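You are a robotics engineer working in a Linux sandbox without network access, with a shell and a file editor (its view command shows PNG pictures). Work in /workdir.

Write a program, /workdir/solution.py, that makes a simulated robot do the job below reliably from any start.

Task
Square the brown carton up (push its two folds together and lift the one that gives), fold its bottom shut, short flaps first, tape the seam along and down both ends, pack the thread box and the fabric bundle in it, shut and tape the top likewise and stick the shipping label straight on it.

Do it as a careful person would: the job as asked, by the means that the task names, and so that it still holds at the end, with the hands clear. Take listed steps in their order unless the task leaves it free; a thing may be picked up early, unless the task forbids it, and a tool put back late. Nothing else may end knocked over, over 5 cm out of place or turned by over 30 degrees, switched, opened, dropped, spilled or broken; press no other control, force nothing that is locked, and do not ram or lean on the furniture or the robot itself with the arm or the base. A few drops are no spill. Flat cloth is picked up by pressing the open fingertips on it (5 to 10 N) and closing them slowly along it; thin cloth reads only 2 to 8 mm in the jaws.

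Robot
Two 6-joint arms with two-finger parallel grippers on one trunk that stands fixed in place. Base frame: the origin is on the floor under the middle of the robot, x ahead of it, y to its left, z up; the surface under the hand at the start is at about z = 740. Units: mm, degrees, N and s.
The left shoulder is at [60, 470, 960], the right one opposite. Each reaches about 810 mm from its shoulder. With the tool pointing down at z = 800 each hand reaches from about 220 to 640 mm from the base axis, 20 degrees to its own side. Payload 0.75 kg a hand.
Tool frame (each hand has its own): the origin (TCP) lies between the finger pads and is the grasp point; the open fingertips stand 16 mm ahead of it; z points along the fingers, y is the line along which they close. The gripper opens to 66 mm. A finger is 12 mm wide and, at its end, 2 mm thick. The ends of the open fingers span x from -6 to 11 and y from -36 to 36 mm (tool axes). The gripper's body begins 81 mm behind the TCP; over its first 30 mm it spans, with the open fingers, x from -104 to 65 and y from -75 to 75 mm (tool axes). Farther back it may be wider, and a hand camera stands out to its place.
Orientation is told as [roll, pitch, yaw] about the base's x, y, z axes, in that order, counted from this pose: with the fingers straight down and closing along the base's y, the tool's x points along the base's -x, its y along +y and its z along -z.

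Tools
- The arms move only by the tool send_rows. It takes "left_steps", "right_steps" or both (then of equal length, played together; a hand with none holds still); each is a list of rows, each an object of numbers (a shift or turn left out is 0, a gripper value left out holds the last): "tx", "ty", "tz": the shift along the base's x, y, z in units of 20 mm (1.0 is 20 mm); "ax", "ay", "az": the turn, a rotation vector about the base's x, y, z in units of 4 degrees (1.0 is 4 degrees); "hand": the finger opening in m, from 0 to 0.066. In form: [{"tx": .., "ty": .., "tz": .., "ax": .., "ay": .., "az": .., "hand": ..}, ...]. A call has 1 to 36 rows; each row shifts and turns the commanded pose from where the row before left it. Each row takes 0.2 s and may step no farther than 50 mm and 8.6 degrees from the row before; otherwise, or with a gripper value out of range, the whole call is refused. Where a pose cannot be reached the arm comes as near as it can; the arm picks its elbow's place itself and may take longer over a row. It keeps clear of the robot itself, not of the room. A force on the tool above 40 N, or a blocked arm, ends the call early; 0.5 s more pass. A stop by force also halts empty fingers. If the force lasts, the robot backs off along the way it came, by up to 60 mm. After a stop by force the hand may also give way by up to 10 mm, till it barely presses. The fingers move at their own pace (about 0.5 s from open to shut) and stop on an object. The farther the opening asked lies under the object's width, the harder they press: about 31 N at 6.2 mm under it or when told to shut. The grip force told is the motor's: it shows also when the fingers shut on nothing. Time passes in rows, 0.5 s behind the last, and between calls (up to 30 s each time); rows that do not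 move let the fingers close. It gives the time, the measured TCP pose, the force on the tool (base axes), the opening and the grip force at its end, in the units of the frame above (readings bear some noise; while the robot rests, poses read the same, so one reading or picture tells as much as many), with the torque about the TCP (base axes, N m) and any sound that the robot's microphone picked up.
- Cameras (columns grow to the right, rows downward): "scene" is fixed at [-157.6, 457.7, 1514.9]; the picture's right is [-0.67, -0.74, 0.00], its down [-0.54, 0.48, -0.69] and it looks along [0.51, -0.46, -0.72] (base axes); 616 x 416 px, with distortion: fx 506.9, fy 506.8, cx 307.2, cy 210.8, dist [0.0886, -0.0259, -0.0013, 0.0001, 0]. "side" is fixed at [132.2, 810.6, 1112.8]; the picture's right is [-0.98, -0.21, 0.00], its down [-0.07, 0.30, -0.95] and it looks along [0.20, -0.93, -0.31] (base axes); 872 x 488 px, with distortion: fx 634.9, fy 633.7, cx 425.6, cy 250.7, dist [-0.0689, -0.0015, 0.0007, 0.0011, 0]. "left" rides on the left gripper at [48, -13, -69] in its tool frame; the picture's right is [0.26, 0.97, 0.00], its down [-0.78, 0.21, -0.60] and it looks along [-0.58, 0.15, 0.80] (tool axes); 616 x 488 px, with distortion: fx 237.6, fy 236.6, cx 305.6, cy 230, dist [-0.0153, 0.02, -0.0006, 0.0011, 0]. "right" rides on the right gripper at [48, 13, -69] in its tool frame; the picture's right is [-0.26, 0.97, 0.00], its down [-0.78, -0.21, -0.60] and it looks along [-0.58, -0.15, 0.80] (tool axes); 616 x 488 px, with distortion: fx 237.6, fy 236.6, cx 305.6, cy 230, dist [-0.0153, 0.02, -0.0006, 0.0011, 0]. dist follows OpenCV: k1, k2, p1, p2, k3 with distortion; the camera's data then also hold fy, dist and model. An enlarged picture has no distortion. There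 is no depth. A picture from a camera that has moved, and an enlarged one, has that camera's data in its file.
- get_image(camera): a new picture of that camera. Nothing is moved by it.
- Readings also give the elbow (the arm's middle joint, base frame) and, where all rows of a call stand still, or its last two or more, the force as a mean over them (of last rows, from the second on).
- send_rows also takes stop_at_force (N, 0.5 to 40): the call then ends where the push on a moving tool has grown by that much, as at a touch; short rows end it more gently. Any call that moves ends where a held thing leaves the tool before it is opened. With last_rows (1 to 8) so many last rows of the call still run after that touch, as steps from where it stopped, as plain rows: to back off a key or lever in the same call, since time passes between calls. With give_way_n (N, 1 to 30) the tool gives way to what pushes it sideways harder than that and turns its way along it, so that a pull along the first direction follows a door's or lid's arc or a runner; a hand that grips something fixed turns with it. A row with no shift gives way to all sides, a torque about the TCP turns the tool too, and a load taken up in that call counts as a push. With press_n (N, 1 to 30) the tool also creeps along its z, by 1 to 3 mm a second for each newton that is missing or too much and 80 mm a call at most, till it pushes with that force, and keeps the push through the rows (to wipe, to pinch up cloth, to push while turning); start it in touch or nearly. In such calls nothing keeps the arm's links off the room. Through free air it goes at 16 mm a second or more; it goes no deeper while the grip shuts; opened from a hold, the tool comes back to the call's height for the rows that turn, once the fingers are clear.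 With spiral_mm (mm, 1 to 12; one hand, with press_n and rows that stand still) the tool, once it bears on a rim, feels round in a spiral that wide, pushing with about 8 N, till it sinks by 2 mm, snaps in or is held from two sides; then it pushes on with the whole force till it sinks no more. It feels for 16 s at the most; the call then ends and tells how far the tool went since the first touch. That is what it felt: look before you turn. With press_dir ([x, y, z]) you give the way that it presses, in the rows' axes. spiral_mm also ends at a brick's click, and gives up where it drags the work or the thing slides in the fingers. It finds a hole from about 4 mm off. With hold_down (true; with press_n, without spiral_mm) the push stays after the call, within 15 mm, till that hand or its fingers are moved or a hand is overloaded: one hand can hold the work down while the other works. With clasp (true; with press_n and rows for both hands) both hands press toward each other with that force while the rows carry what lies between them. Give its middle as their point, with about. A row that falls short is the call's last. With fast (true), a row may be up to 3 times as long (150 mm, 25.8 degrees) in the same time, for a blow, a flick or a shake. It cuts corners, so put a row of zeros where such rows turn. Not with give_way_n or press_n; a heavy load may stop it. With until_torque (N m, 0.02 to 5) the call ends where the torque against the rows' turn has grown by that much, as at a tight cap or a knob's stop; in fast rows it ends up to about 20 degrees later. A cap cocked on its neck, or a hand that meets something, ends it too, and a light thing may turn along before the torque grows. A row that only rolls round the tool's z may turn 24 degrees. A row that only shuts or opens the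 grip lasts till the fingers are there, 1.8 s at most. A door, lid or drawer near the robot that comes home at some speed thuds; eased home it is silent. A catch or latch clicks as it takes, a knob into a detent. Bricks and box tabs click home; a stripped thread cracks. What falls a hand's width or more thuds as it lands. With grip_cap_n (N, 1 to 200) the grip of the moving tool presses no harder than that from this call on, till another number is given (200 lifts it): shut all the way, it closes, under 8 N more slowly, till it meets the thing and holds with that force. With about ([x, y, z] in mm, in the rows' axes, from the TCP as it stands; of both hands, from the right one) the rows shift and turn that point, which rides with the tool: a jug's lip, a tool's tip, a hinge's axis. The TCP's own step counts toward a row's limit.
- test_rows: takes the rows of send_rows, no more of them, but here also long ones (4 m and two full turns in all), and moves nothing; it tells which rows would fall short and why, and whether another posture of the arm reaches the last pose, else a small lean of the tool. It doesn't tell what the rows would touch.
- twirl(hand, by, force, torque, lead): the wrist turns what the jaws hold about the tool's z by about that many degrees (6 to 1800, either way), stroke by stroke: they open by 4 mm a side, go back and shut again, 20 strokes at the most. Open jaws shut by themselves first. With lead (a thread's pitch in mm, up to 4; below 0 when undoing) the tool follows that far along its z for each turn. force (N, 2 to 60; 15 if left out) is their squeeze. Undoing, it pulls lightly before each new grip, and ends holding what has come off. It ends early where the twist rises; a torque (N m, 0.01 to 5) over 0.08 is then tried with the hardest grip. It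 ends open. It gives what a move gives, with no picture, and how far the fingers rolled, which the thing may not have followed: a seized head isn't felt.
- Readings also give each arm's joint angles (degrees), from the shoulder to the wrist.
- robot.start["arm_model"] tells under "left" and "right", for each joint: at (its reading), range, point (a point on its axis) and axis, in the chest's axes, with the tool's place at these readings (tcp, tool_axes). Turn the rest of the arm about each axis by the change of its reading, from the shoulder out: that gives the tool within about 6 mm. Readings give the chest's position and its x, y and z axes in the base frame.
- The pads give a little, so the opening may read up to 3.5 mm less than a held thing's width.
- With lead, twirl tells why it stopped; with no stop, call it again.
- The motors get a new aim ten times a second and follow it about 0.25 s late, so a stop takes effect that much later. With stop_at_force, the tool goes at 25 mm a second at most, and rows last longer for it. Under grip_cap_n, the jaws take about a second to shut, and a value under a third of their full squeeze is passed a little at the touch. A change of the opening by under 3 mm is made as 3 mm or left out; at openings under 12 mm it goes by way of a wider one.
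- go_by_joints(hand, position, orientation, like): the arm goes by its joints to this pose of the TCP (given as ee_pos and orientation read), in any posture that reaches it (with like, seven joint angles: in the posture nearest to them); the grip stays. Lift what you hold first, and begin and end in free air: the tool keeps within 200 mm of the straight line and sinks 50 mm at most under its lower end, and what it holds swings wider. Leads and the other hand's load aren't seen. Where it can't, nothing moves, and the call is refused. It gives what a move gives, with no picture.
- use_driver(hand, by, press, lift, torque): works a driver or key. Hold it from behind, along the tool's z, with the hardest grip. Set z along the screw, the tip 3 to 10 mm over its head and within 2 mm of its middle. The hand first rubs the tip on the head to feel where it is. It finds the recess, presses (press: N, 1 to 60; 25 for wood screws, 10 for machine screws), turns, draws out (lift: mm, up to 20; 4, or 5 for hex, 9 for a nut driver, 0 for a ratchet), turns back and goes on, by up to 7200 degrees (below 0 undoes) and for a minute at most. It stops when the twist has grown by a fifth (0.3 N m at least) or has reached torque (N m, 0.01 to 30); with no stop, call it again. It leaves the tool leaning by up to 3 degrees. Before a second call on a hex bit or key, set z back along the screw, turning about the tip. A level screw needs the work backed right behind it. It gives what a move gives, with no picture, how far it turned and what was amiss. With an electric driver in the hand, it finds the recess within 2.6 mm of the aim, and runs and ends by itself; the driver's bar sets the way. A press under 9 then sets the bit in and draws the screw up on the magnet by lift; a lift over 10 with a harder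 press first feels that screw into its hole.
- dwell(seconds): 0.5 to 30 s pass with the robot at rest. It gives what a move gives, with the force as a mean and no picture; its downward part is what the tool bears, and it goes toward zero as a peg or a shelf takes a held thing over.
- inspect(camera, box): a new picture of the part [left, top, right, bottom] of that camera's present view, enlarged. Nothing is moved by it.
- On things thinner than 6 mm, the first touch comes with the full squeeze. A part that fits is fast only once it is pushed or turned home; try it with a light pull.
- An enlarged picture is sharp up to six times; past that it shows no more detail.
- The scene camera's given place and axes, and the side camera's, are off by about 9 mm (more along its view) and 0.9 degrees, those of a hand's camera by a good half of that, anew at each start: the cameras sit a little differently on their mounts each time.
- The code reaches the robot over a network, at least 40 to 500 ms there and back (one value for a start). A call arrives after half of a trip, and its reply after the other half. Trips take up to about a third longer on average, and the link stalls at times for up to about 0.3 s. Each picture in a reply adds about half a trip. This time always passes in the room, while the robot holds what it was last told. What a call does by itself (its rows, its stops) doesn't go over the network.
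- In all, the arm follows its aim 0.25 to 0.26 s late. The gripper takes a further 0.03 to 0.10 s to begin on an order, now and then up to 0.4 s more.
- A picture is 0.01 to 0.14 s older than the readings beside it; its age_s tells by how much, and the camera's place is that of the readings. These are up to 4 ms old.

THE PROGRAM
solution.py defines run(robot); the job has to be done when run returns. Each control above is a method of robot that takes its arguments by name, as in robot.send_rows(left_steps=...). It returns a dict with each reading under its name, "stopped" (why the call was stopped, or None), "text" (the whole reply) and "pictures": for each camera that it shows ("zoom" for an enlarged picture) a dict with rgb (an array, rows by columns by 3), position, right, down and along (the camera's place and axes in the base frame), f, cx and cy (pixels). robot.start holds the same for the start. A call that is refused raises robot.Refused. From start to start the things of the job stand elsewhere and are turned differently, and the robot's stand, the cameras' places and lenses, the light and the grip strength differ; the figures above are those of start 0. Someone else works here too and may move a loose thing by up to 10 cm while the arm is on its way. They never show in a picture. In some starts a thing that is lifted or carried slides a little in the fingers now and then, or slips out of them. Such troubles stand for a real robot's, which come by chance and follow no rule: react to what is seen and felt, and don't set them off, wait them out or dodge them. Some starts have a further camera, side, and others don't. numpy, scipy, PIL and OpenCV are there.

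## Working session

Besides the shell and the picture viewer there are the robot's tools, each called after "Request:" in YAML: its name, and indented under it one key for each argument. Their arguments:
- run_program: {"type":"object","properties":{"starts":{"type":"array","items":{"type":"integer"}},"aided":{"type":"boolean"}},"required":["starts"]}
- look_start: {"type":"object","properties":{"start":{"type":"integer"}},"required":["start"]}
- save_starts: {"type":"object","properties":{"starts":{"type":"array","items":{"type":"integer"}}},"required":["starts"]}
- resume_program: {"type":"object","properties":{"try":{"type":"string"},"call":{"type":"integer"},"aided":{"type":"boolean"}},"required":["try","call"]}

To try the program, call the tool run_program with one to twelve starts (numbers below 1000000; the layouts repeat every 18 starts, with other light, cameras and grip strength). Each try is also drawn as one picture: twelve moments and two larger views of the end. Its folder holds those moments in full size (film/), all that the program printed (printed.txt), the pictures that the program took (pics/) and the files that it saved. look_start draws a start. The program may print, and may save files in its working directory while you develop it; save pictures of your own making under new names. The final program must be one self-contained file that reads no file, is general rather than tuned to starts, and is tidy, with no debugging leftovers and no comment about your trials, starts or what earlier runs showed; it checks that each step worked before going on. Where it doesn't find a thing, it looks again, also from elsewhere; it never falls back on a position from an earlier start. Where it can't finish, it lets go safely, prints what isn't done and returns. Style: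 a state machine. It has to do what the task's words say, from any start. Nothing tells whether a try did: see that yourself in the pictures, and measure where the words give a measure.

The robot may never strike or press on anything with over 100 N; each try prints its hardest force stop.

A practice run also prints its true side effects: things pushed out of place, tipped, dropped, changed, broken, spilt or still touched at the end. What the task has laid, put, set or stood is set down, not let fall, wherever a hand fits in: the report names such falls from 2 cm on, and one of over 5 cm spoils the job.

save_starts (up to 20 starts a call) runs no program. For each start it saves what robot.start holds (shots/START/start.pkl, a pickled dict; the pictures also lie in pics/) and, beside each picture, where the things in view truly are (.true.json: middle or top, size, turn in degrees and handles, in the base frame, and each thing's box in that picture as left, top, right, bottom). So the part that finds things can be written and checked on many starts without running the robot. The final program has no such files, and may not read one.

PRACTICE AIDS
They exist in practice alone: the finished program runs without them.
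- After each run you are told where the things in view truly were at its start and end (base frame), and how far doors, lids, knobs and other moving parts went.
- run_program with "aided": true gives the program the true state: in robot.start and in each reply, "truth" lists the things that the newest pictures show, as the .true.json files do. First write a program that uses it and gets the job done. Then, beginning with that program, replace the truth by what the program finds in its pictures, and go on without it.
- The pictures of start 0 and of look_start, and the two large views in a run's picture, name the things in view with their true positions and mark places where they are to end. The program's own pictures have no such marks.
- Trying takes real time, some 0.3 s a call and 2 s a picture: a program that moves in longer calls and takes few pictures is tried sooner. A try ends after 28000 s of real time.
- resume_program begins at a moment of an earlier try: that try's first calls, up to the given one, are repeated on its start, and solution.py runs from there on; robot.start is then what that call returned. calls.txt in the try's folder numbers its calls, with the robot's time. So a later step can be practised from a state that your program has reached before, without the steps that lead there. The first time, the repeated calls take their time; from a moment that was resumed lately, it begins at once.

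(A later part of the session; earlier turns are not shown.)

```bash
cd /workdir; cat src/d_view.py src/e_eyes.py
```

```text
# ---------------------------------------------------------------- fitting faces to pictures

BLUR = 0.7  # pixels by which a thing's colour ends short of its outline


def ramp(values, low, high):
    return np.clip((values - low) / (high - low), 0, 1)


def sample(image, points):
    """The image's values at an array of rows by columns of points."""
    points = points.astype(np.float32)
    return cv2.remap(image, points[..., 0], points[..., 1], cv2.INTER_LINEAR, borderMode=cv2.BORDER_REPLICATE)


def mount_of(hand):
    """Where a hand's camera is meant to sit, in the tool's frame."""
    side = SIDE[hand]
    return Pose((47.8, -13.4 * side, -68.5), axes((-0.577, 0.155 * side, 0.802), x=vec(0.259 * side, 0.966, 0)))


class Calibration:
    """What the pictures have told of each arm's errors, in degrees: six of its joints and three of its camera."""

    def __init__(self):
        blocks = []
        for hand in HANDS:
            q = inverse(hand, Pose((380, 150 * SIDE[hand], 850), DOWN))
            shifts = np.array([forward(hand, q + e[:6]).p - forward(hand, q).p for e in np.eye(9)]) / 5
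            blocks.append(np.linalg.inv(np.diag(vec(1.3, 0.9, 0.8, 2.8, 1.5, 2.6, 0.4, 0.4, 0.4) ** -2) + shifts @ shifts.T))
        self.errors, self.prior = np.zeros(18), block_diag(*blocks)
        self.root = np.linalg.cholesky(self.prior)  # of the errors' covariance
        self.seats = {hand: [] for hand in HANDS}   # the camera's places as the fingertips have shown them

    def of(self, hand, change=0.0):
        return (self.errors + change).reshape(2, 9)[HANDS.index(hand)]

    def mount(self, hand, change=0.0):
        seat = np.median(self.seats[hand], axis=0) if self.seats[hand] else mount_of(hand).p
        return Pose(seat, mount_of(hand).R).turned(self.of(hand, change)[6:], vec(0, 0, TIP))

    def camera(self, hand, read, q):
        """The camera's pose for these readings, and how it sways with what is not known yet."""
        here, *others = [read @ skew(hand, q, self.of(hand, change)[:6]) @ self.mount(hand, change)
                         for change in np.vstack([np.zeros(18), 0.01 * self.root.T])]
        return here, 100 * np.array([np.r_[off.p, turn_of(off.R)] for off in (here.inv() @ other for other in others)]).T

    def learn(self, change, covariance):
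        self.errors = self.errors + self.root @ change
        self.root = np.linalg.cholesky(self.root @ covariance @ self.root.T + 0.003 * self.prior)


class View:
    """A hand camera's picture without its distortion, told apart by colours."""

    def __init__(self, picture, hand, opening, joints, calibration):
        self.f, self.centre = picture["f"], vec(picture["cx"], picture["cy"])
        lens = np.array([[self.f, 0, self.centre[0]], [0, self.f, self.centre[1]], [0, 0, 1]])
        given = lens * [[1, 1, 1], [1, picture.get("fy", self.f) / self.f, 1], [1, 1, 1]]
        rgb = cv2.undistort(np.array(picture["rgb"]), given, np.array(picture.get("dist", np.zeros(5)), float), None, lens)
        self.size = vec(rgb.shape[1], rgb.shape[0])
        read = Pose(picture["position"], axes(picture["along"], x=vec(*picture["right"]))) @ mount_of(hand).inv()
        self.camera, self.sway = calibration.camera(hand, read, joints)
        self.mount, self.play = calibration.mount(hand), np.repeat((2.0, 0.45), 3)
        red, green, blue = np.moveaxis(np.log(cv2.GaussianBlur(rgb.astype(np.float32), (0, 0), 0.7) + 8), 2, 0)
        light, warmth, redness = (red + green + blue) / 3, red - blue, red - green
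        grey = (np.abs(warmth) < 0.3) & (np.abs(redness) < 0.2) & (light > 4.4)
        if grey.mean() > 0.03:
            warmth, redness = warmth - np.median(warmth[grey]), redness - np.median(redness[grey])
        self.shades = np.dstack([light, warmth, redness])
        self.colours = {"brown": ramp(warmth, 0.28, 0.55) * ramp(redness, 0.85, 0.65), "red": ramp(redness, 0.55, 0.85),
                        "teal": ramp(redness, -0.2, -0.45), "white": ramp(light, 4.4, 5.3) * ramp(np.abs(warmth), 0.6, 0.4),
                        "black": ramp(light, 4.55, 4.15) * ramp(np.abs(warmth), 0.6, 0.35)}
        fingers = cv2.dilate(self.paint(self.mount.inv()(finger_faces(opening, 62))), np.ones((9, 9), np.uint8)) > 0
        robot = (fingers | (self.colours["black"] > 0.6)).astype(np.float32)
        self.hidden = {**dict.fromkeys(self.colours, robot), "white": fingers.astype(np.float32), "black": 0 * robot}
        self.rgb = rgb

    def seen_from(self, camera, play=(0.5, 0.3)):
        """The same picture with the camera's pose known but for this play, in mm and degrees."""
        view = copy(self)
        view.camera, view.sway, view.play = camera, 0 * self.sway, np.repeat(play, 3)
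        return view

    def project(self, points):
        """Where points of the camera's frame lie in the picture."""
        return self.centre + self.f * points[..., :2] / np.maximum(points[..., 2:], 4)

    def paint(self, faces):
        mask = np.zeros(self.size[::-1].astype(int), np.uint8)
        for face in self.project(faces):
            cv2.fillConvexPoly(mask, np.round(face * 16).astype(np.int32), 1, shift=4)
        return mask

    def depth(self, faces, points):
        """How far off the nearest of the faces is behind each of these points of the picture."""
        rays = np.column_stack([(points - self.centre) / self.f, np.ones(len(points))])
        normals = np.cross(faces[:, 1] - faces[:, 0], faces[:, 2] - faces[:, 1])
        offsets = np.sum(normals * faces[:, 0], axis=1)
        sides = np.cross(faces, np.roll(faces, -1, axis=1)) * np.sign(offsets)[:, None, None]
        slopes = normals @ rays.T
        inside = (sides @ rays.T >= 0).all(axis=1) & (slopes != 0)
        return np.where(inside, offsets[:, None] / np.where(inside, slopes, 1), np.inf).min(axis=0)

    def edges(self, faces):
        """Points on the visible edges: their shares of the corners, places, normals, and whether they are outline."""
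        corners = faces.reshape(-1, 3)
        index = np.arange(len(corners)).reshape(faces.shape[:2])
        a, b = index.ravel(), np.roll(index, -1, axis=1).ravel()
        length = np.linalg.norm(self.project(corners[a]) - self.project(corners[b]), axis=1)
        counts = np.ceil(np.minimum(length / 7, 60)).astype(int)
        a, b = np.repeat(a, counts), np.repeat(b, counts)
        share = np.concatenate([(np.arange(n) + 0.5) / max(n, 1) for n in counts])[:, None]
        spots = corners[a] + share * (corners[b] - corners[a])
        points = self.project(spots)
        normals = (self.project(spots + 1e-3 * (corners[b] - corners[a])) - points) @ [[0, -1], [1, 0]]
        normals /= np.linalg.norm(normals, axis=1, keepdims=True) + 1e-12
        here, before, behind = self.depth(faces, np.vstack([points, points + 2.5 * normals, points - 2.5 * normals])).reshape(3, -1)
        before, behind = np.isfinite(before), np.isfinite(behind)
        keep = (spots[:, 2] > 25) & (here > spots[:, 2] - 3) & (before | behind) & (np.abs(points - self.size / 2) < self.size / 2 - 9).all(axis=1)
        normals[before] *= -1
        return (a[keep], b[keep], share[keep]), points[keep], normals[keep], (before != behind)[keep]

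    def outline(self, faces):
        """Points on the faces' outline, in the camera's frame, and their normals in the picture."""
        (a, b, share), _, normals, outline = self.edges(faces)
        corners = faces.reshape(-1, 3)
        return (corners[a] + share * (corners[b] - corners[a]))[outline], normals[outline]

    def steps(self, colour, points, normals, outline, reach):
        """How much like an edge the picture is at each pixel along the normals; nan where that can't be seen."""
        spots = points[:, None] + (np.arange(-reach - 2, reach + 3) - BLUR * outline[:, None])[..., None] * normals[:, None]
        like, shades, hidden = (sample(image, spots) for image in (self.colours[colour], self.shades, self.hidden[colour]))

        def drop(v):
            return (v[:, :-4] + 1.5 * v[:, 1:-3] - 1.5 * v[:, 3:-1] - v[:, 4:]) / 2.5

        contrast = np.minimum(np.linalg.norm(drop(shades), axis=2), 0.7)
        steps = np.where(outline[:, None], np.minimum(drop(like) + 0.5 * contrast, 3 * drop(like)),
                         1.5 * (colour != "black") * contrast * np.maximum(like[:, :-4], like[:, 4:]))
        return np.where(hidden[:, :-4] + hidden[:, 2:-2] + hidden[:, 4:] > 0.3, np.nan, steps)

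    def match(self, faces, colour):
        """How well faces in the camera's frame explain the picture: the evidence, and the outline's points found and sought."""
        _, points, normals, outline = self.edges(faces)
        if not len(points):
            return 0.0, 0, 0
        steps = self.steps(colour, points, normals, outline, 1).max(axis=1)
        seen = np.isfinite(steps)
        area = ((2 * self.colours[colour] - 1) * (1 - self.hidden[colour]))[self.paint(faces) > 0].sum()
        return area / 80 + np.sum(np.minimum(steps[seen], 0.7) - 0.14), np.sum(steps[seen & outline] > 0.25), np.sum(seen & outline)


class Fit:
    """A shape with its edges moved onto those in the views, and the cameras as they fit best.

    An edge is looked for within each of the reaches in turn. The more trust, the less the given values change.
    """

    def __init__(self, shape, values, views, reaches=(22, 16, 12, 8, 5, 4, 3), after=None, trust=1.0):
        self.shape, self.views, self.spreads = shape, views, shape.spreads / trust
        count, plays = len(values), block_diag(*(np.diag(view.play) for view in views))
        sways = [np.hstack([view.sway, play]) for view, play in zip(views, np.split(plays, len(views)))]
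        self.change = np.r_[np.zeros(count), after.change[count:] if after else np.zeros(sways[0].shape[1])]
        self.covariance = np.eye(len(self.change))
        for reach in (*reaches, None):
            self.values = values + self.change[:count] * self.spreads
            offs = [sway @ self.change[count:] for sway in sways]
            self.cameras = [view.camera @ Pose(off[:3], turn(off[3:])) for view, off in zip(views, offs)]
            if reach:
                self.improve(sways, reach)
        evidence, self.found, self.sought = self.judge(self.values)
        self.merit = evidence * self.found

    def improve(self, sways, reach):
        count = len(self.values)
        trials = np.array([self.shape.faces(self.values + step * self.spreads) for step in 1e-3 * np.eye(count + 1, count, -1)])
        slopes, misses, weights = [np.zeros((0, len(self.change)))], [[]], [[]]
        for view, camera, sway in zip(self.views, self.cameras, sways):
            local = camera.inv()(trials)
            local = np.vstack([local, [Pose(e[:3], turn(e[3:])).inv()(local[0]) for e in 1e-3 * np.eye(6)]])
            (a, b, share), points, normals, outline = view.edges(local[0])
            if not len(points):
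                continue
            steps = np.nan_to_num(view.steps(self.shape.colour, points, normals, outline, reach + 1))
            inner = steps[:, 1:-1]
            peaks = np.where((inner >= steps[:, :-2]) & (inner >= steps[:, 2:]), inner, 0)
            best = np.argmax(np.minimum(peaks, 0.6) * (1 - 0.6 * np.abs(np.arange(-reach, reach + 1)) / reach), axis=1)
            rows = np.arange(len(best))
            before, peak, behind = (steps[rows, best + i] for i in range(3))
            corners = local.reshape(len(local), -1, 3)
            spots = view.project(corners[1:, a] + share * (corners[1:, b] - corners[1:, a]))
            moved = 1e3 * np.sum((spots - points) * normals, axis=2).T
            slopes.append(np.hstack([moved[:, :count], moved[:, count:] @ sway]))
            misses.append(best - reach + np.clip(0.5 * (before - behind) / np.minimum(before - 2 * peak + behind, -1e-3), -0.5, 0.5))
            weights.append(ramp(peaks[rows, best], 0.1, 0.4) * np.where(outline, 0.12, 0.05 if reach < 10 else 0.01))
        slopes, misses, weights, step = np.vstack(slopes), np.concatenate(misses), np.concatenate(weights), 0 * self.change
        for scale in (reach, reach / 2, reach / 3, reach / 4):
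            weighted = slopes.T * weights / (1 + ((misses - slopes @ step) / scale) ** 2)
            self.covariance = np.linalg.inv(weighted @ slopes + np.eye(len(step)))
            step = self.covariance @ (weighted @ misses - self.change)
        self.change = self.change + step

    def judge(self, values):
        """The evidence for these values in all views, and which share is found of how many points of the outline."""
        faces = self.shape.faces(values)
        evidence, found, sought = np.sum([view.match(camera.inv()(faces), self.shape.colour)
                                          for view, camera in zip(self.views, self.cameras)], axis=0)
        return evidence, found / (sought + 5), sought

    def in_sight(self):
        """Which share of the corners is in the picture and clear of the fingers, in the best view."""
        corners = self.shape.faces(self.values)[:, :4].reshape(1, -1, 3)
        return max(1 - sample(np.pad(view.hidden["white"], 1, constant_values=1), 1 + view.project(camera.inv()(corners))).mean()
                   for view, camera in zip(self.views, self.cameras))

    def refined(self):
        """Tries each of the shape's hinges at all its angles, and fits again."""
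        values = self.values
        for index, angles in self.shape.ranges.items():
            trials = [values] + [np.r_[values[:index], angle, values[index + 1:]] for angle in angles]
            values = max(trials, key=lambda trial: self.judge(trial)[0])
        return max(self, Fit(self.shape, values, self.views, (12, 8, 5, 4, 3), self), key=lambda fit: fit.merit)


def candidates(faces, views, colour, low, high, yaws, count):
    """The likeliest x, y and yaw, within a part of the table, of faces that are given at x, y and yaw 0."""
    middles = faces.mean(axis=1, keepdims=True)
    inner = (middles + 0.75 * (faces[:, ::faces.shape[1] // 4] - middles)).reshape(-1, 3)
    places = np.array([(x, y, 0) for x in np.arange(low[0], high[0], 10) for y in np.arange(low[1], high[1], 10)])
    scores = np.zeros((len(yaws), len(places)))
    for view in views:
        hidden = view.hidden[colour]
        like = np.pad(view.colours[colour] * (1 - hidden) + 0.35 * hidden, 1, constant_values=0.35)
        shifts = (places - places.mean(axis=0)) @ view.camera.R
        for score, yaw in zip(scores, yaws):
            seen_from = view.camera.inv() @ Pose(places.mean(axis=0), rz(yaw))
            spots, normals = view.outline(seen_from(faces))
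            some = slice(None, None, 1 + len(spots) // 40)
            spots, outward = spots[some], np.pad(normals[some], ((0, 0), (0, 1)))
            for sign, points in ((0.4, seen_from(inner)), (0.6, spots - 7 * outward), (-1, spots + 9 * outward)):
                if len(points):
                    score += sign * sample(like, 1 + view.project(shifts[:, None] + points)).mean(axis=1)
    found = []
    for _ in range(count):
        k, i = np.unravel_index(scores.argmax(), scores.shape)
        found.append(vec(*places[i, :2], yaws[k]))
        scores[np.ix_(np.abs(wrap(yaws - yaws[k])) < 25, np.linalg.norm(places - places[i], axis=1) < 40)] = -9
    return found


def vantage(target, azimuth, elevation, distance):
    """The tool pose from which a hand's camera sees the target just over the fingertips."""
    back = rz(azimuth) @ (cos(elevation), 0, sin(elevation))
    R = axes(-back, x=rz(azimuth) @ (sin(elevation), 0, -cos(elevation))) @ ry(17)
    return Pose(target + distance * back - R @ (48, 0, -69), R)
# ---------------------------------------------------------------- looking

MIDDLE = vec(410, -15, 830)  # of the space in front of the robot
CARTON_VANTAGES = ((138, 55, 430), (160, 62, 430), (110, 50, 410), (150, 42, 420))  # azimuth, elevation, distance
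SIDE_VANTAGES = (((410, 330), 175, 470), ((580, 340), 170, 430), ((330, 300), 150, 400), ((500, 200), 140, 420), ((520, 450), 195, 420))


def search(shapes, views, middle, reach):
    """The best fit of any of the shapes within reach of a place on the table."""
    fits = []
    for shape in shapes:
        yaws = np.arange(0, shape.period, 10.0) - 130
        for usual in shape.usual:
            places = candidates(shape.faces(np.r_[0, 0, 0, usual]), views, shape.colour, middle[:2] - reach, middle[:2] + reach,
                                yaws, shape.period // 180 + 1 if usual else 8)
            fits += [Fit(shape, np.r_[place, usual], views) for place in places]
    return max((fit.refined() for fit in sorted(fits, key=lambda fit: -fit.merit)[:3]), key=lambda fit: fit.merit)


class Eyes:
    """Finds things with the hands' cameras, and learns the arms' errors from each find."""

    def __init__(self, robot, arms):
        self.robot, self.arms, self.calibration = robot, arms, Calibration()
        self.seen = {}  # the newest fit of each thing

    def view(self, hand):
        picture = self.robot.get_image(camera=hand)["pictures"][hand]
        opening, seats = self.arms.opening[hand], self.calibration.seats[hand]
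        if opening > WIDE - 2 and len(seats) < 5:
            view = View(picture, hand, opening, self.arms.joints[hand], self.calibration)
            fingers = Held(lambda _: finger_faces(opening), "black", np.zeros(0))
            fits = [Fit(fingers, np.zeros(0), [view.seen_from(mount_of(hand).shifted(shift), (6, 0.01))])
                    for shift in np.vstack([np.zeros(3), 7 * np.eye(3), -7 * np.eye(3)])]
            best = max(fits, key=lambda fit: fit.merit)
            if best.found > 0.6:
                seats.append(best.cameras[0].p)
        return View(picture, hand, opening, self.arms.joints[hand], self.calibration)

    def views_from(self, hands, target, azimuth, elevation, distance):
        self.arms.travel({h: vantage(target, SIDE[h] * azimuth, elevation, distance) for h in hands}, dict.fromkeys(hands, WIDE))
        return [self.view(h) for h in hands]

    def pose(self, name):
        return self.seen[name].shape.pose(self.seen[name].values)

    def accept(self, name, fit):
        """Keeps a fit and what it has shown of the arms."""
        errors = slice(len(fit.values), len(fit.values) + 18)
        self.calibration.learn(fit.change[errors], fit.covariance[errors, errors])
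        for hand in HANDS:
            self.arms.correct(hand, self.calibration.of(hand)[:6])
        self.seen[name] = fit
        if name == "carton":
            place = flat_pose(*fit.values[:3])
            corners = place.inv()(fit.shape.faces(fit.values)).reshape(-1, 3)
            middle = (corners.min(axis=0) + corners.max(axis=0)) * (0.5, 0.5, 0)
            self.arms.obstacle = place @ Pose(middle), corners.max(axis=0) - middle + 2
        return self.pose(name)

    def carton(self, stances, possible, hands):
        """Finds the carton in one of the stances, or else in any possible one, and tells in which."""
        place = self.pose("carton").p if "carton" in self.seen else MIDDLE
        self.arms.obstacle = flat_pose(*place[:2], 0), vec(190, 215, max(TALLEST[stance] for stance in stances))
        for attempt, angles in enumerate(CARTON_VANTAGES):
            views = self.views_from(hands, MIDDLE, *angles)
            known = "carton" in self.seen and not attempt
            fit = search([STANCES[s] for s in (stances if attempt < 2 else possible)], views, place, 140 if known else 230)
            if fit.found > 0.72 - 0.04 * attempt and fit.in_sight() > 0.5:
                self.accept("carton", fit)
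                return next(stance for stance, shape in STANCES.items() if shape is fit.shape)
        raise Trouble("the carton is not to be seen")

    def thing(self, name, hand, closely=True):
        """Finds a thing on a hand's side of the table."""
        shape = THINGS[name]
        places = [(vec(x, SIDE[hand] * y, shape.height), azimuth, distance) for (x, y), azimuth, distance in SIDE_VANTAGES]
        if name in self.seen:
            places.insert(0, (self.pose(name).p, None, 330))
        for attempt in range(8):
            if not places:
                break
            target, azimuth, distance = places.pop(0)
            near = azimuth is None
            if near:
                azimuth = 180 + SIDE[hand] * heading(target - shoulder(hand))
                target = target - rz(SIDE[hand] * (azimuth - 180)) @ (30, 0, 0)
            if ease(hand, vantage(target, SIDE[hand] * azimuth, 60, distance)) > 0:
                fit = search([shape], self.views_from([hand], target, azimuth, 60, distance), target, 150 if near else 300)
                if fit.found > 0.62 and fit.in_sight() > 0.7:
                    pose = self.accept(name, fit)
                    if near or not closely or np.linalg.norm(pose.p - target) < 60:
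                        return pose
                    places.insert(0, (pose.p, None, 330))
                    closely = False
        raise Trouble("the %s is not to be seen" % name)

    def again(self, name, hands):
        """Looks at a thing from where the hands are. Gives its pose, or None if it is not seen near where it was."""
        last, views = self.seen[name], [self.view(h) for h in hands]
        fit = max((Fit(last.shape, last.values, views, reaches, trust=2.5) for reaches in ((12, 8, 5, 4, 3), (34, 24, 16, 10, 6, 4, 3))),
                  key=lambda fit: fit.merit)
        return self.accept(name, fit) if fit.found > 0.55 else None

    def shows_inside(self, name):
        """Whether a thing's colour is seen through the mouth of the carton as it was last found."""
        fit, pixels = self.seen["carton"], 0
        mouth = self.pose("carton")(box_faces((*-HALF, 0), (*HALF, 0))[4:])
        for view, camera in zip(fit.views, fit.cameras):
            pixels += np.sum(view.paint(camera.inv()(mouth)) * (view.colours[THINGS[name].colour] > 0.6))
        return pixels > 60

    def taped_shares(self):
        """Which shares of the seam, and of its way down the near end, are more orange than the board beside them."""
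        fit, box = self.seen["carton"], self.pose("carton")
        across = vec(-10, 0, 10, -56, -46, 46, 56)[:, None, None] * EY

        def excess(spots, view, camera):
            warmth = sample(view.shades, view.project(camera.inv()(box(spots + across))))[..., 1]
            return np.median(warmth[:3], axis=0) - np.median(warmth[3:], axis=0)

        seam = np.array([(x, 0, CARD) for x in range(-95, 96, 10)])
        leg = np.array([(-HALF[0] - CARD, 0, -depth) for depth in (14, 20, 26, 32)])
        left, right = zip(fit.views, fit.cameras)
        return np.mean(np.maximum(excess(seam, *left), excess(seam, *right)) > 0.25), np.mean(excess(leg, *left) > 0.08)

    def stuck_label(self):
        """The label's pose on the carton as it was last found, or None if it is not seen on it."""
        fit, box = self.seen["carton"], self.pose("carton")
        views = [view.seen_from(camera) for view, camera in zip(fit.views, fit.cameras)]
        label = max((Fit(STUCK_LABEL, np.r_[box((x, y, 0))[:2], box.yaw], views) for x in (-25, 0, 25) for y in (0, 30)),
                    key=lambda fit: fit.merit)
        pose = STUCK_LABEL.pose(label.values)
        return pose if label.found > 0.6 and (np.abs(box.inv()(pose.p))[:2] < HALF).all() else None

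    def gun_hold(self):
        """The right tool's pose in the frame of the tape gun that it holds."""
        view = self.view("right")
        view = view.seen_from(view.mount)
        held = Held(lambda v: gun_hold(v[0], (v[1], -18, v[2])).inv()(gun_faces()), "red", vec(2.5, 10, 2.5))
        best = max((Fit(held, vec(GUN_PITCH, along, 0), [view]) for along in (-66, -54)), key=lambda fit: fit.merit)
        if best.found < 0.5:
            raise Trouble("the tape gun does not sit in the hand as it should")
        return gun_hold(best.values[0], (best.values[1], -18, best.values[2]))

    def gun_error(self, box, gun):
        """By how much, in the shut carton's axes, the left camera sees the gun's roller off from where it is taken to be."""
        view, faces = self.view("left"), box(carton_faces(90, [90] * 4))
        carton = max((Fit(Held(lambda _: faces, "brown", np.zeros(0)), np.zeros(0), [view.seen_from(view.camera, (12, 3))], reaches)
                      for reaches in ((22, 16, 12, 8, 5, 4, 3), (45, 34, 24, 16, 10, 6, 4, 3))), key=lambda fit: fit.merit)
        if carton.found < 0.45:
            return None
        view, warmth = view.seen_from(carton.cameras[0], (0.1, 0.05)), view.shades[..., 1]
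        board = np.median(warmth[view.paint(view.camera.inv()(faces)) * view.colours["brown"] > 0.6])
        view.colours, view.hidden = {"orange": ramp(warmth - board, 0.15, 0.4)}, {"orange": view.hidden["white"]}
        web = Held(lambda v: gun.turned(box.R @ v[3:], gun(ROLLER)).shifted(box.R @ v[:3])(web_faces()), "orange", vec(12, 15, 6, 3, 1, 3))
        roller = max((Fit(web, vec(x, y, 0, 0, 0, 0), [view], (24, 16, 10, 6, 4, 3)) for x in (-8, 8) for y in (-15, 0, 15)),
                     key=lambda fit: fit.merit)
        return roller.values[:3] if roller.found > 0.55 else None
```

```bash
cd /workdir; cat src/f_open.py src/g_shut.py
```

```text
# ---------------------------------------------------------------- squaring the carton up

LEFT_FOLD = HALF[0] + 2.0  # the flat carton's edges, in its lying frame
RIGHT_FOLD = -HALF[0] - 2 * HALF[1] - 2.0
# A push opens the carton only if the fingertips' edges meet the folds level with the creases.
SQUEEZES = ((16, 20, 18), (17, 16, 22), (15, 25, 24))  # the left hand's lean, the right one's roll, the push


def right_corner(wall):
    """Where the right fold is, in the lying frame, with the short walls raised by this angle."""
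    return vec(0, -HALF[0] - 2 * HALF[1] * cos(wall), CARD + 2 * HALF[1] * sin(wall))


def next_when_lying(job):
    """The state that follows for a carton that lies on a long wall."""
    if job.wall > 8:
        return stand_tube if job.wall > 83 else square_up
    if not job.opening_place:  # the left hand needs room between the carton and the label's feeder
        job.opening_place = flat_pose(np.clip(job.eyes.thing("label", "left", closely=False).p[0] - 112, 372, 430), 22, 0)
    return snap_open if max(job.box.gap(job.opening_place) / vec(17, 7)) < 1 else place_flat


def place_flat(job):
    """Drags the flat carton under both hands' fingertips to where there is room to open it."""
    arms, goal = job.arms, job.opening_place
    middle = Pose((0, -HALF[1], 0))

    def finger(hand, pose, height=0.0, push=0.0):
        spot = (pose @ middle)((0, 115 * SIDE[hand], 9 + height))
        return tool(spot, leaning(vec(-0.5, SIDE[hand], 0), 16, -EX)).pushing(-push * EZ)

    lying = job.approach("carton", lambda: {h: finger(h, job.box, 30) for h in HANDS}, dict.fromkeys(HANDS, 0))
    start, end = lying @ middle, goal @ middle
    way = [Pose(start.toward(end, min(1, 2 * s)).p, start.toward(end, s).R) @ middle.inv() for s in np.linspace(0, 1, 9)]
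    job.must(arms.move({h: [finger(h, lying), finger(h, lying, push=5)] for h in HANDS}, step=9), "met something over the carton")
    job.note("pressed")
    job.must(arms.move({h: [finger(h, pose, push=5) for pose in way] for h in HANDS}, step=12), "could not drag the carton")
    job.note("dragged")
    arms.move({h: [finger(h, goal), finger(h, goal, 40)] for h in HANDS})
    return look_at_carton


def snap_open(job):
    """Pushes the two folds together and lifts the right one, which gives, until the walls rise."""
    arms = job.arms
    lean, roll, hardest = SQUEEZES[job.retries % len(SQUEEZES)]
    edges = {"left": (-3.3, 0, TIP), "right": (-3.3, 20, TIP)}

    def beside():
        """The right hand is open and rolled: with its outer fingertip on the table, the inner one is at the crease."""
        return {"left": job.box @ tool((0, LEFT_FOLD + 10, 29), leaning(EY, lean, EY), edges["left"]),
                "right": job.box @ tool((0, RIGHT_FOLD - 8, 34), leaning(-EY, 19, -EY) @ rz(roll), edges["right"])}

    lying = job.approach("carton", beside, {"left": 0, "right": 36})
    across = lying.R[:, 1]
    arms.shift(dict.fromkeys(HANDS, -16 * EZ), step=8)
    job.must(arms.feel(dict.fromkeys(HANDS, -EZ), 30), "did not feel the table")
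    job.note("down")
    spare = (arms.at["left"](edges["left"]) - arms.at["right"](edges["right"])) @ across - (LEFT_FOLD - RIGHT_FOLD) - 3
    left, right = arms.aim["left"], arms.aim["right"]
    arms.move({"left": [left.shifted(4 * EZ - 2 * across), left.shifted(EZ - spare * across)], "right": [right.pushing(-6 * EZ)] * 2},
              step=4)
    job.must(arms.feel({"left": -across}, 32, 4), "did not feel the folds")
    job.note("in")
    left, right = arms.aim["left"].shifted(-EZ), right.shifted(-arms.lead("right")[2] * EZ)

    def squeeze(stations, **options):
        """Takes the right fold to these angles of the walls with these pushes; the left hand leans out of their way."""
        leans = [np.interp(wall, (35, 62), (0, 24 - lean)) for wall, _ in stations]
        return arms.move({"left": [left.turned(-more * lying.R[:, 0], left((8, 0, TIP))).pushing(-0.7 * push * across - 5 * EZ)
                                   for more, (_, push) in zip(leans, stations)],
                          "right": [right.shifted(lying.R @ (right_corner(wall) - right_corner(0))).pushing(push * across - 4 * (wall == 0) * EZ)
                                    for wall, push in stations]}, **options)

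    job.must(squeeze(((0, 3), (0, 9), (4.2, 13), (4.2, hardest), (4.5, hardest)), rows=3), "the folds do not give")
    job.note("snap")
    job.must(squeeze(((9, hardest - 2), (16, 11), (25, 8), (35, 7)), step=9), "the folds do not give")
    job.note("35")
    highest = 63 if arms.lead("right") @ across < 6 else 35
    job.must(squeeze([(wall, 6) for wall in range(35, highest + 1, 4)], step=14), "the walls do not rise")
    job.note("70")
    squeeze([(wall, 2 - (highest - wall) / 12) for wall in range(highest - 11, 7, -11)], step=22)
    arms.shift({"left": 10 * across + 50 * EZ, "right": -15 * across + 60 * EZ})
    return look_at_carton


def square_up(job):
    """Bends the walls far past upright, so that they spring back to square."""
    arms = job.arms
    level = dict.fromkeys(HANDS, 0.0)  # how much higher than seen each hand has felt its support

    def slid(wall):
        """The carton goes to the right as it narrows, which makes room for the left hand."""
        room = np.clip(job.box.p[1] + 80, 0, 2 * HALF[1] * (cos(job.wall) - cos(np.clip(wall, job.wall, max(job.wall, 75)))))
        return job.box @ Pose((0, -room, 0))

    def corner(wall, push=0.0, down=0.0, height=0.0, gap=0.0):
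        """The open right hand astride the upper right corner, one fingertip on the top."""
        reach = WIDE / cos(20) if wall < 70 else WIDE * (cos(20) + sin(20) * cos(wall) / sin(wall))
        spot = right_corner(wall) + (0, reach - CARD * sin(wall) - gap, CARD + level["right"] + height)
        return (slid(wall) @ tool(spot, leaning(-EY, 20, -EX), (2, WIDE / 2, TIP))).pushing(job.box.R @ (0, push, -down))

    def blocking(wall, gap=0.0, height=2.0):
        """The left fingertips at the foot of the left wall, which keep the carton from sliding."""
        lean = np.interp(wall, (40, 88), (15, 44))
        pose = slid(wall) @ tool((0, LEFT_FOLD + 3 + gap, level["left"] + height), leaning(EY, lean, -EX), (2, 0, TIP))
        return pose.pushing(-np.clip(wall / 20, 1, 4) * (gap == 0) * job.box.R[:, 1])

    lying = job.approach("carton", lambda: {"left": blocking(job.wall, 14, 30), "right": corner(job.wall, height=26, gap=20)},
                         {"left": 0})
    first = job.wall
    job.must(arms.move({"left": blocking(first, 12, 6), "right": corner(first, height=9, gap=20)}, step=8),
             "met something beside the carton")
    job.must(arms.feel({"left": -EZ}, 27), "did not feel the table")
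    level["left"] = arms.aim["left"].p[2] - blocking(first, 12, 0).p[2]
    arms.move({"left": [blocking(first, 12, 8), blocking(first, 8, 3)]}, step=4)
    job.note("under")
    walls = np.linspace(first, 92, 16)
    job.must(arms.move({"left": [blocking(a) for a in walls], "right": [corner(a, np.interp(a, (20, 60), (1, 3)), 0, 9) for a in walls]},
                       step=12, spin=4), "the walls do not rise")
    job.note("86")
    job.must(arms.feel({"right": -EZ}, 27), "did not feel the carton's top")
    level["right"] = arms.aim["right"].p[2] - corner(92).p[2]
    job.must(arms.move({"left": blocking(90), "right": corner(97, 4, 17)}, step=4), "the walls do not rise")
    job.note("90")
    job.must(arms.move({"left": [blocking(90, 14, 14), blocking(90, 30, 50), blocking(40, 90, 170).shifted(slid(90).p - slid(40).p)]},
                       step=16), "the left hand is caught")
    job.note("left gone")
    job.must(arms.move({"right": [corner(a, 3, np.interp(a, (100, 135), (17, 10))) for a in range(100, 136, 5)]}, step=8),
             "the walls do not bend")
    job.robot.dwell(seconds=3)
    job.note("135")
    arms.move({"right": [corner(a, height=9, gap=5) for a in range(130, 79, -10)]}, step=14)
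    arms.shift({"right": lying.R @ (0, -40, 50)})
    return look_at_carton


def stand_tube(job):
    """Stands the square tube up with its bottom flaps on top."""
    goal = flat_pose(np.clip(job.box.p[0] - 22, 345, 385), 0, 0)
    job.stances = ("lying", "bottom")
    stand_up(job, side_flap_holds(HALF[0], 39, 30, 19), HEIGHT / 2 + FLAP, HALF[1] + CARD, goal)
    return look_at_carton
# ---------------------------------------------------------------- shutting an end

def work_place(height):
    """Where the standing carton is in easy reach of both hands and of the tape gun."""
    return flat_pose(*((396, -50) if height > TABLE + HEIGHT + FLAP / 2 else (418, -42)), -23, height)


def astray(box, distance, angle):
    """Whether the carton stands farther than that from the work place."""
    return max(box.gap(work_place(box.p[2])) / vec(distance, angle)) > 1


def next_when_standing(job):
    """The state that follows for a standing carton, by how far its upper end is shut."""
    long, short = [job.flaps[h] for h in HANDS], [job.flaps["near"], job.flaps["far"]]
    along, down = job.eyes.taped_shares() if job.end in job.strip_sounded_right else (0, 0)
    if min(along, down) > 0.9 and job.strip_sounded_right[job.end]:
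        job.sealed.add(job.end)
    if job.gun_home:
        return fetch_gun
    if job.end in job.sealed:
        return turn_over if job.end == "bottom" else next_when_sealed(job)
    if along > 0.25 or min(long) > 38:
        return hold_shut if in_gun_reach(job.box) else shift_carton
    if max(long) > 22:
        return fold_long_flaps
    if job.end not in job.splayed or max(long) > -4 or astray(job.box, 40, 13):
        return place_carton
    if job.end == "top" and still_to_pack(job):
        return pack
    return fold_long_flaps if min(short) > 62 else fold_short_flaps


def long_flap_pinch(hand, angle):
    """A hand's hold on the upper edge of the long flap on its side."""
    x, tilt = {"left": (-35, 35), "right": (20, 0)}[hand]
    upright = Pose((x, SIDE[hand] * (HALF[1] + CARD / 2), 57), axes((sin(tilt), 0, -cos(tilt)), x=-EX))
    return flap(hand, angle) @ flap(hand, 0).inv() @ upright


def place_carton(job):
    """Carries the open carton to the work place by its long flaps and bends them out of the way."""
    arms = job.arms
    splay = {"left": -10, "right": -14}
    holds = {h: long_flap_pinch(h, min(splay[h], job.flaps[h])) for h in HANDS}

    def astride(hand):
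        return job.box @ Pose(long_flap_pinch(hand, job.flaps[hand]).p, holds[hand].R)

    box = job.approach("carton", lambda: {h: astride(h).shifted(65 * EZ) for h in HANDS})
    job.must(arms.move({h: [astride(h), box @ holds[h]] for h in HANDS}, step=10), "met something at the long flaps")
    arms.grip(dict.fromkeys(HANDS, 0), rows=5)
    job.note("pinched")
    job.must(min(arms.opening.values()) > 1, "missed a long flap")
    goal = work_place(box.p[2])
    way = [box.toward(goal, s).shifted(12 * EZ) for s in np.linspace(0, 1, 8)] + [goal.shifted(-3 * EZ)]
    job.must(arms.move({h: [p @ holds[h] for p in way] for h in HANDS}, step=14, spin=4), "could not carry the carton")
    job.note("carried")

    def bent(share):
        return {h: goal.shifted(-5 * EZ) @ long_flap_pinch(h, splay[h] + share * out) for h, out in (("left", -40), ("right", -56))}

    job.must(arms.move({h: [bent(s)[h] for s in np.linspace(0, 1, 11)] for h in HANDS}), "could not bend the flaps out")
    job.robot.dwell(seconds=1.5)
    job.note("bent")
    arms.move({h: [bent(s)[h] for s in (0.8, 0.6, 0.4, 0.3)] for h in HANDS})
    arms.grip(dict.fromkeys(HANDS, 50))
    arms.shift({h: -50 * arms.at[h].R[:, 2] + 20 * EZ for h in HANDS})
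    job.splayed.add(job.end)
    return look_at_carton


def short_flap_push(hand, angle):
    """Shut fingers on the outer face of a short flap: the left hand's on the near one, the right's on the far."""
    back = np.interp(angle, (105, 135), (0.34, 0.12))
    name, across, lean, roll = {"left": ("near", 5, (back, 0.09), 30), "right": ("far", 30, (-0.1, 0.53), -115)}[hand]
    spot = flap(name, angle)((0, CARD, 60)) + across * EY
    return tool(spot, axes((*lean, -1), x=rz(roll) @ EX), (2, 0, TIP))


def fold_short_flaps(job):
    """Bends both short flaps well past level, so that they stay nearly shut by themselves."""
    arms = job.arms
    first = {"left": job.flaps["near"] - 25, "right": job.flaps["far"] - 25}
    deepest = 138 if job.end == "bottom" else 124
    outside = {h: short_flap_push(h, first[h]) for h in HANDS}
    box = job.approach("carton", lambda: {h: job.box @ outside[h].shifted((0, 40 * SIDE[h], 55)) for h in HANDS}, dict.fromkeys(HANDS, 0))
    job.must(arms.move({h: box @ outside[h] for h in HANDS}, step=14), "met something beside the short flaps")
    arms.move({h: [box @ short_flap_push(h, a) for a in np.linspace(first[h], deepest, 16)] for h in HANDS}, step=11)
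    job.robot.dwell(seconds=3)
    job.note("deep")
    arms.move({h: [box @ short_flap_push(h, a) for a in (120, 100, 80, 60)] for h in HANDS}, step=14)
    arms.shift({h: -80 * arms.aim[h].R[:, 2] for h in HANDS})
    return look_at_carton


def right_flap_push(angle, x=55.0):
    """The right hand's shut fingers on the outer face of the right flap."""
    return tool(flap("right", angle)((-x, CARD, 52)), leaning(-EY, 22, -EY))


def astride_seam(angle=90.0):
    """The open left hand with one fingertip on the left flap; once that is shut, the other is on the right one."""
    return tool(flap("left", angle)((-18, CARD, 60 - angle / 8)), leaning(-EX, 58, EX), (-4, -WIDE / 2, TIP))


def fold_long_flaps(job):
    """The right hand holds the short flaps down until the left flap covers them; then the right flap follows."""
    arms = job.arms
    tilt, covered = (80, 75) if job.end == "bottom" else (61, 63)
    uncovered = job.flaps["left"] < 22

    def between(height, aside=0.0):
        return job.box @ tool((0, 13 - aside, height), leaning(-EY, 22, -EY))

    def edge(angle, back=0.0):
        return job.box @ flap("left", angle) @ Pose((-88 - back, CARD / 2, 52), axes((sin(tilt), 0, -cos(tilt)), x=EZ))

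    def outside(height):
        return job.box @ right_flap_push(job.flaps["right"], -25).shifted((0, -50, height))

    box = job.approach("carton", lambda: {"right": between(105, 25) if uncovered else outside(60),
                                          "left": edge(job.flaps["left"], 70).shifted(70 * EZ)})
    first, angles = job.flaps["left"], job.flaps
    job.must(arms.move({"right": between(40) if uncovered else arms.aim["right"], "left": edge(first, 50)}, step=15),
             "met something over the flaps")
    arms.settle(HANDS)
    job.note("above")
    job.must(arms.move({"right": between(-24) if uncovered else arms.aim["right"], "left": edge(first)}, step=7),
             "could not press the short flaps down")
    arms.grip({"left": 0})
    job.note("down")
    job.must(arms.opening["left"] > 1, "missed the left flap")
    job.must(arms.move({"left": [edge(a).shifted(-5 * EZ) for a in np.linspace(first, 55, 12)]}, step=6), "the left flap jams")
    job.note("B55")
    if uncovered:
        arms.grip({"right": 14}, rows=2)
        job.must(arms.move({"right": [between(20, 20), between(115, 45)]}), "the right hand is caught")
    arms.move({"left": [edge(a).shifted(-6 * EZ) for a in (60, covered)], "right": [outside(75), outside(60)]},
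              step=15, grips={"right": 0})
    job.note("B75")
    job.must(arms.move({"right": outside(0)}, step=15), "met something beside the right flap")
    way = [box @ right_flap_push(a, np.interp(a, (55, 85), (-25, 55))).shifted(-2 * EZ) for a in np.linspace(angles["right"], 85, 14)]
    job.must(arms.move({"right": way + [(box @ right_flap_push(90)).pushing(-8 * EZ)]}, step=12), "the right flap jams")
    job.note("A90")
    arms.grip({"left": 20})
    arms.move({"left": edge(covered, 48).shifted(14 * EZ)}, step=10)
    job.note("left out")
    above = box @ astride_seam(15).shifted(25 * EZ)
    arms.move({"left": [above.shifted(box.R @ (-80, 0, 5)), above]}, step=15, grips={"left": WIDE})
    arms.settle(["left"])
    job.must(arms.move({"left": [box @ astride_seam(a) for a in range(15, 91, 15)]}, step=8), "the left flap jams")
    return hand_over


def hold_shut(job):
    """Puts both hands back on long flaps that have stayed nearly shut."""
    arms = job.arms
    holds = {"left": astride_seam(), "right": right_flap_push(90)}
    box = job.approach("carton", lambda: {h: (job.box @ holds[h]).shifted(75 * EZ) for h in HANDS}, {"right": 0})
    job.must(arms.move({"left": box @ holds["left"], "right": (box @ holds["right"]).pushing(-8 * EZ)}, step=10),
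             "could not press the flaps down")
    return hand_over


def carry_carton(job, goal):
    """Clasps the shut carton between the open hands and carries it to the goal."""
    arms = job.arms
    holds = {h: easiest(h, [job.box, goal], [tool((0, SIDE[h] * (HALF[1] + CARD), -30), leaning(SIDE[h] * EY, 35, camera * SIDE[h] * EY))
                                             for camera in (-1, 1)]) for h in HANDS}

    def clasp(hand, box, gap=0.0, push=0.0):
        outward = SIDE[hand] * box.R[:, 1]
        return (box @ holds[hand]).shifted(gap * outward).pushing(-push * outward)

    box = job.approach("carton", lambda: {h: clasp(h, job.box, 25).shifted(80 * EZ) for h in HANDS})
    job.must(arms.move({h: [clasp(h, box, 20), clasp(h, box), clasp(h, box, push=10)] for h in HANDS}, step=10),
             "could not clasp the carton")
    way = [box.toward(goal, s).shifted(20 * EZ) for s in np.linspace(0, 1, 9)] + [goal.shifted(-3 * EZ)]
    job.must(arms.move({h: [clasp(h, pose, push=10) for pose in way] for h in HANDS}, step=10, spin=3), "could not carry the carton")
    job.note("slid")
    arms.move({h: [clasp(h, goal), clasp(h, goal, 25), clasp(h, goal, 25).shifted(60 * EZ)] for h in HANDS}, step=12)


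def shift_carton(job):
    """Brings the shut carton back to the work place."""
    carry_carton(job, work_place(job.box.p[2]))
    return look_at_carton


def hand_over(job):
    """Leaves the left hand holding both long flaps shut, and frees the right one."""
    arms, box = job.arms, job.box
    job.must(arms.move({"left": (box @ astride_seam()).pushing(-19 * EZ)}), "could not hold the carton")
    arms.move({"right": box @ right_flap_push(90).shifted((0, -40, 70))})
    job.note("held")
    job.find_carton(["right"])
    off = job.box.inv()(arms.tip("left")) - astride_seam()((0, 0, TIP))
    job.must((np.abs(off) < (28, 20, 14)).all(), "the left hand is not astride the shut seam")
    job.must(in_gun_reach(job.box), "the carton is out of the tape gun's reach")
    return take_gun
```

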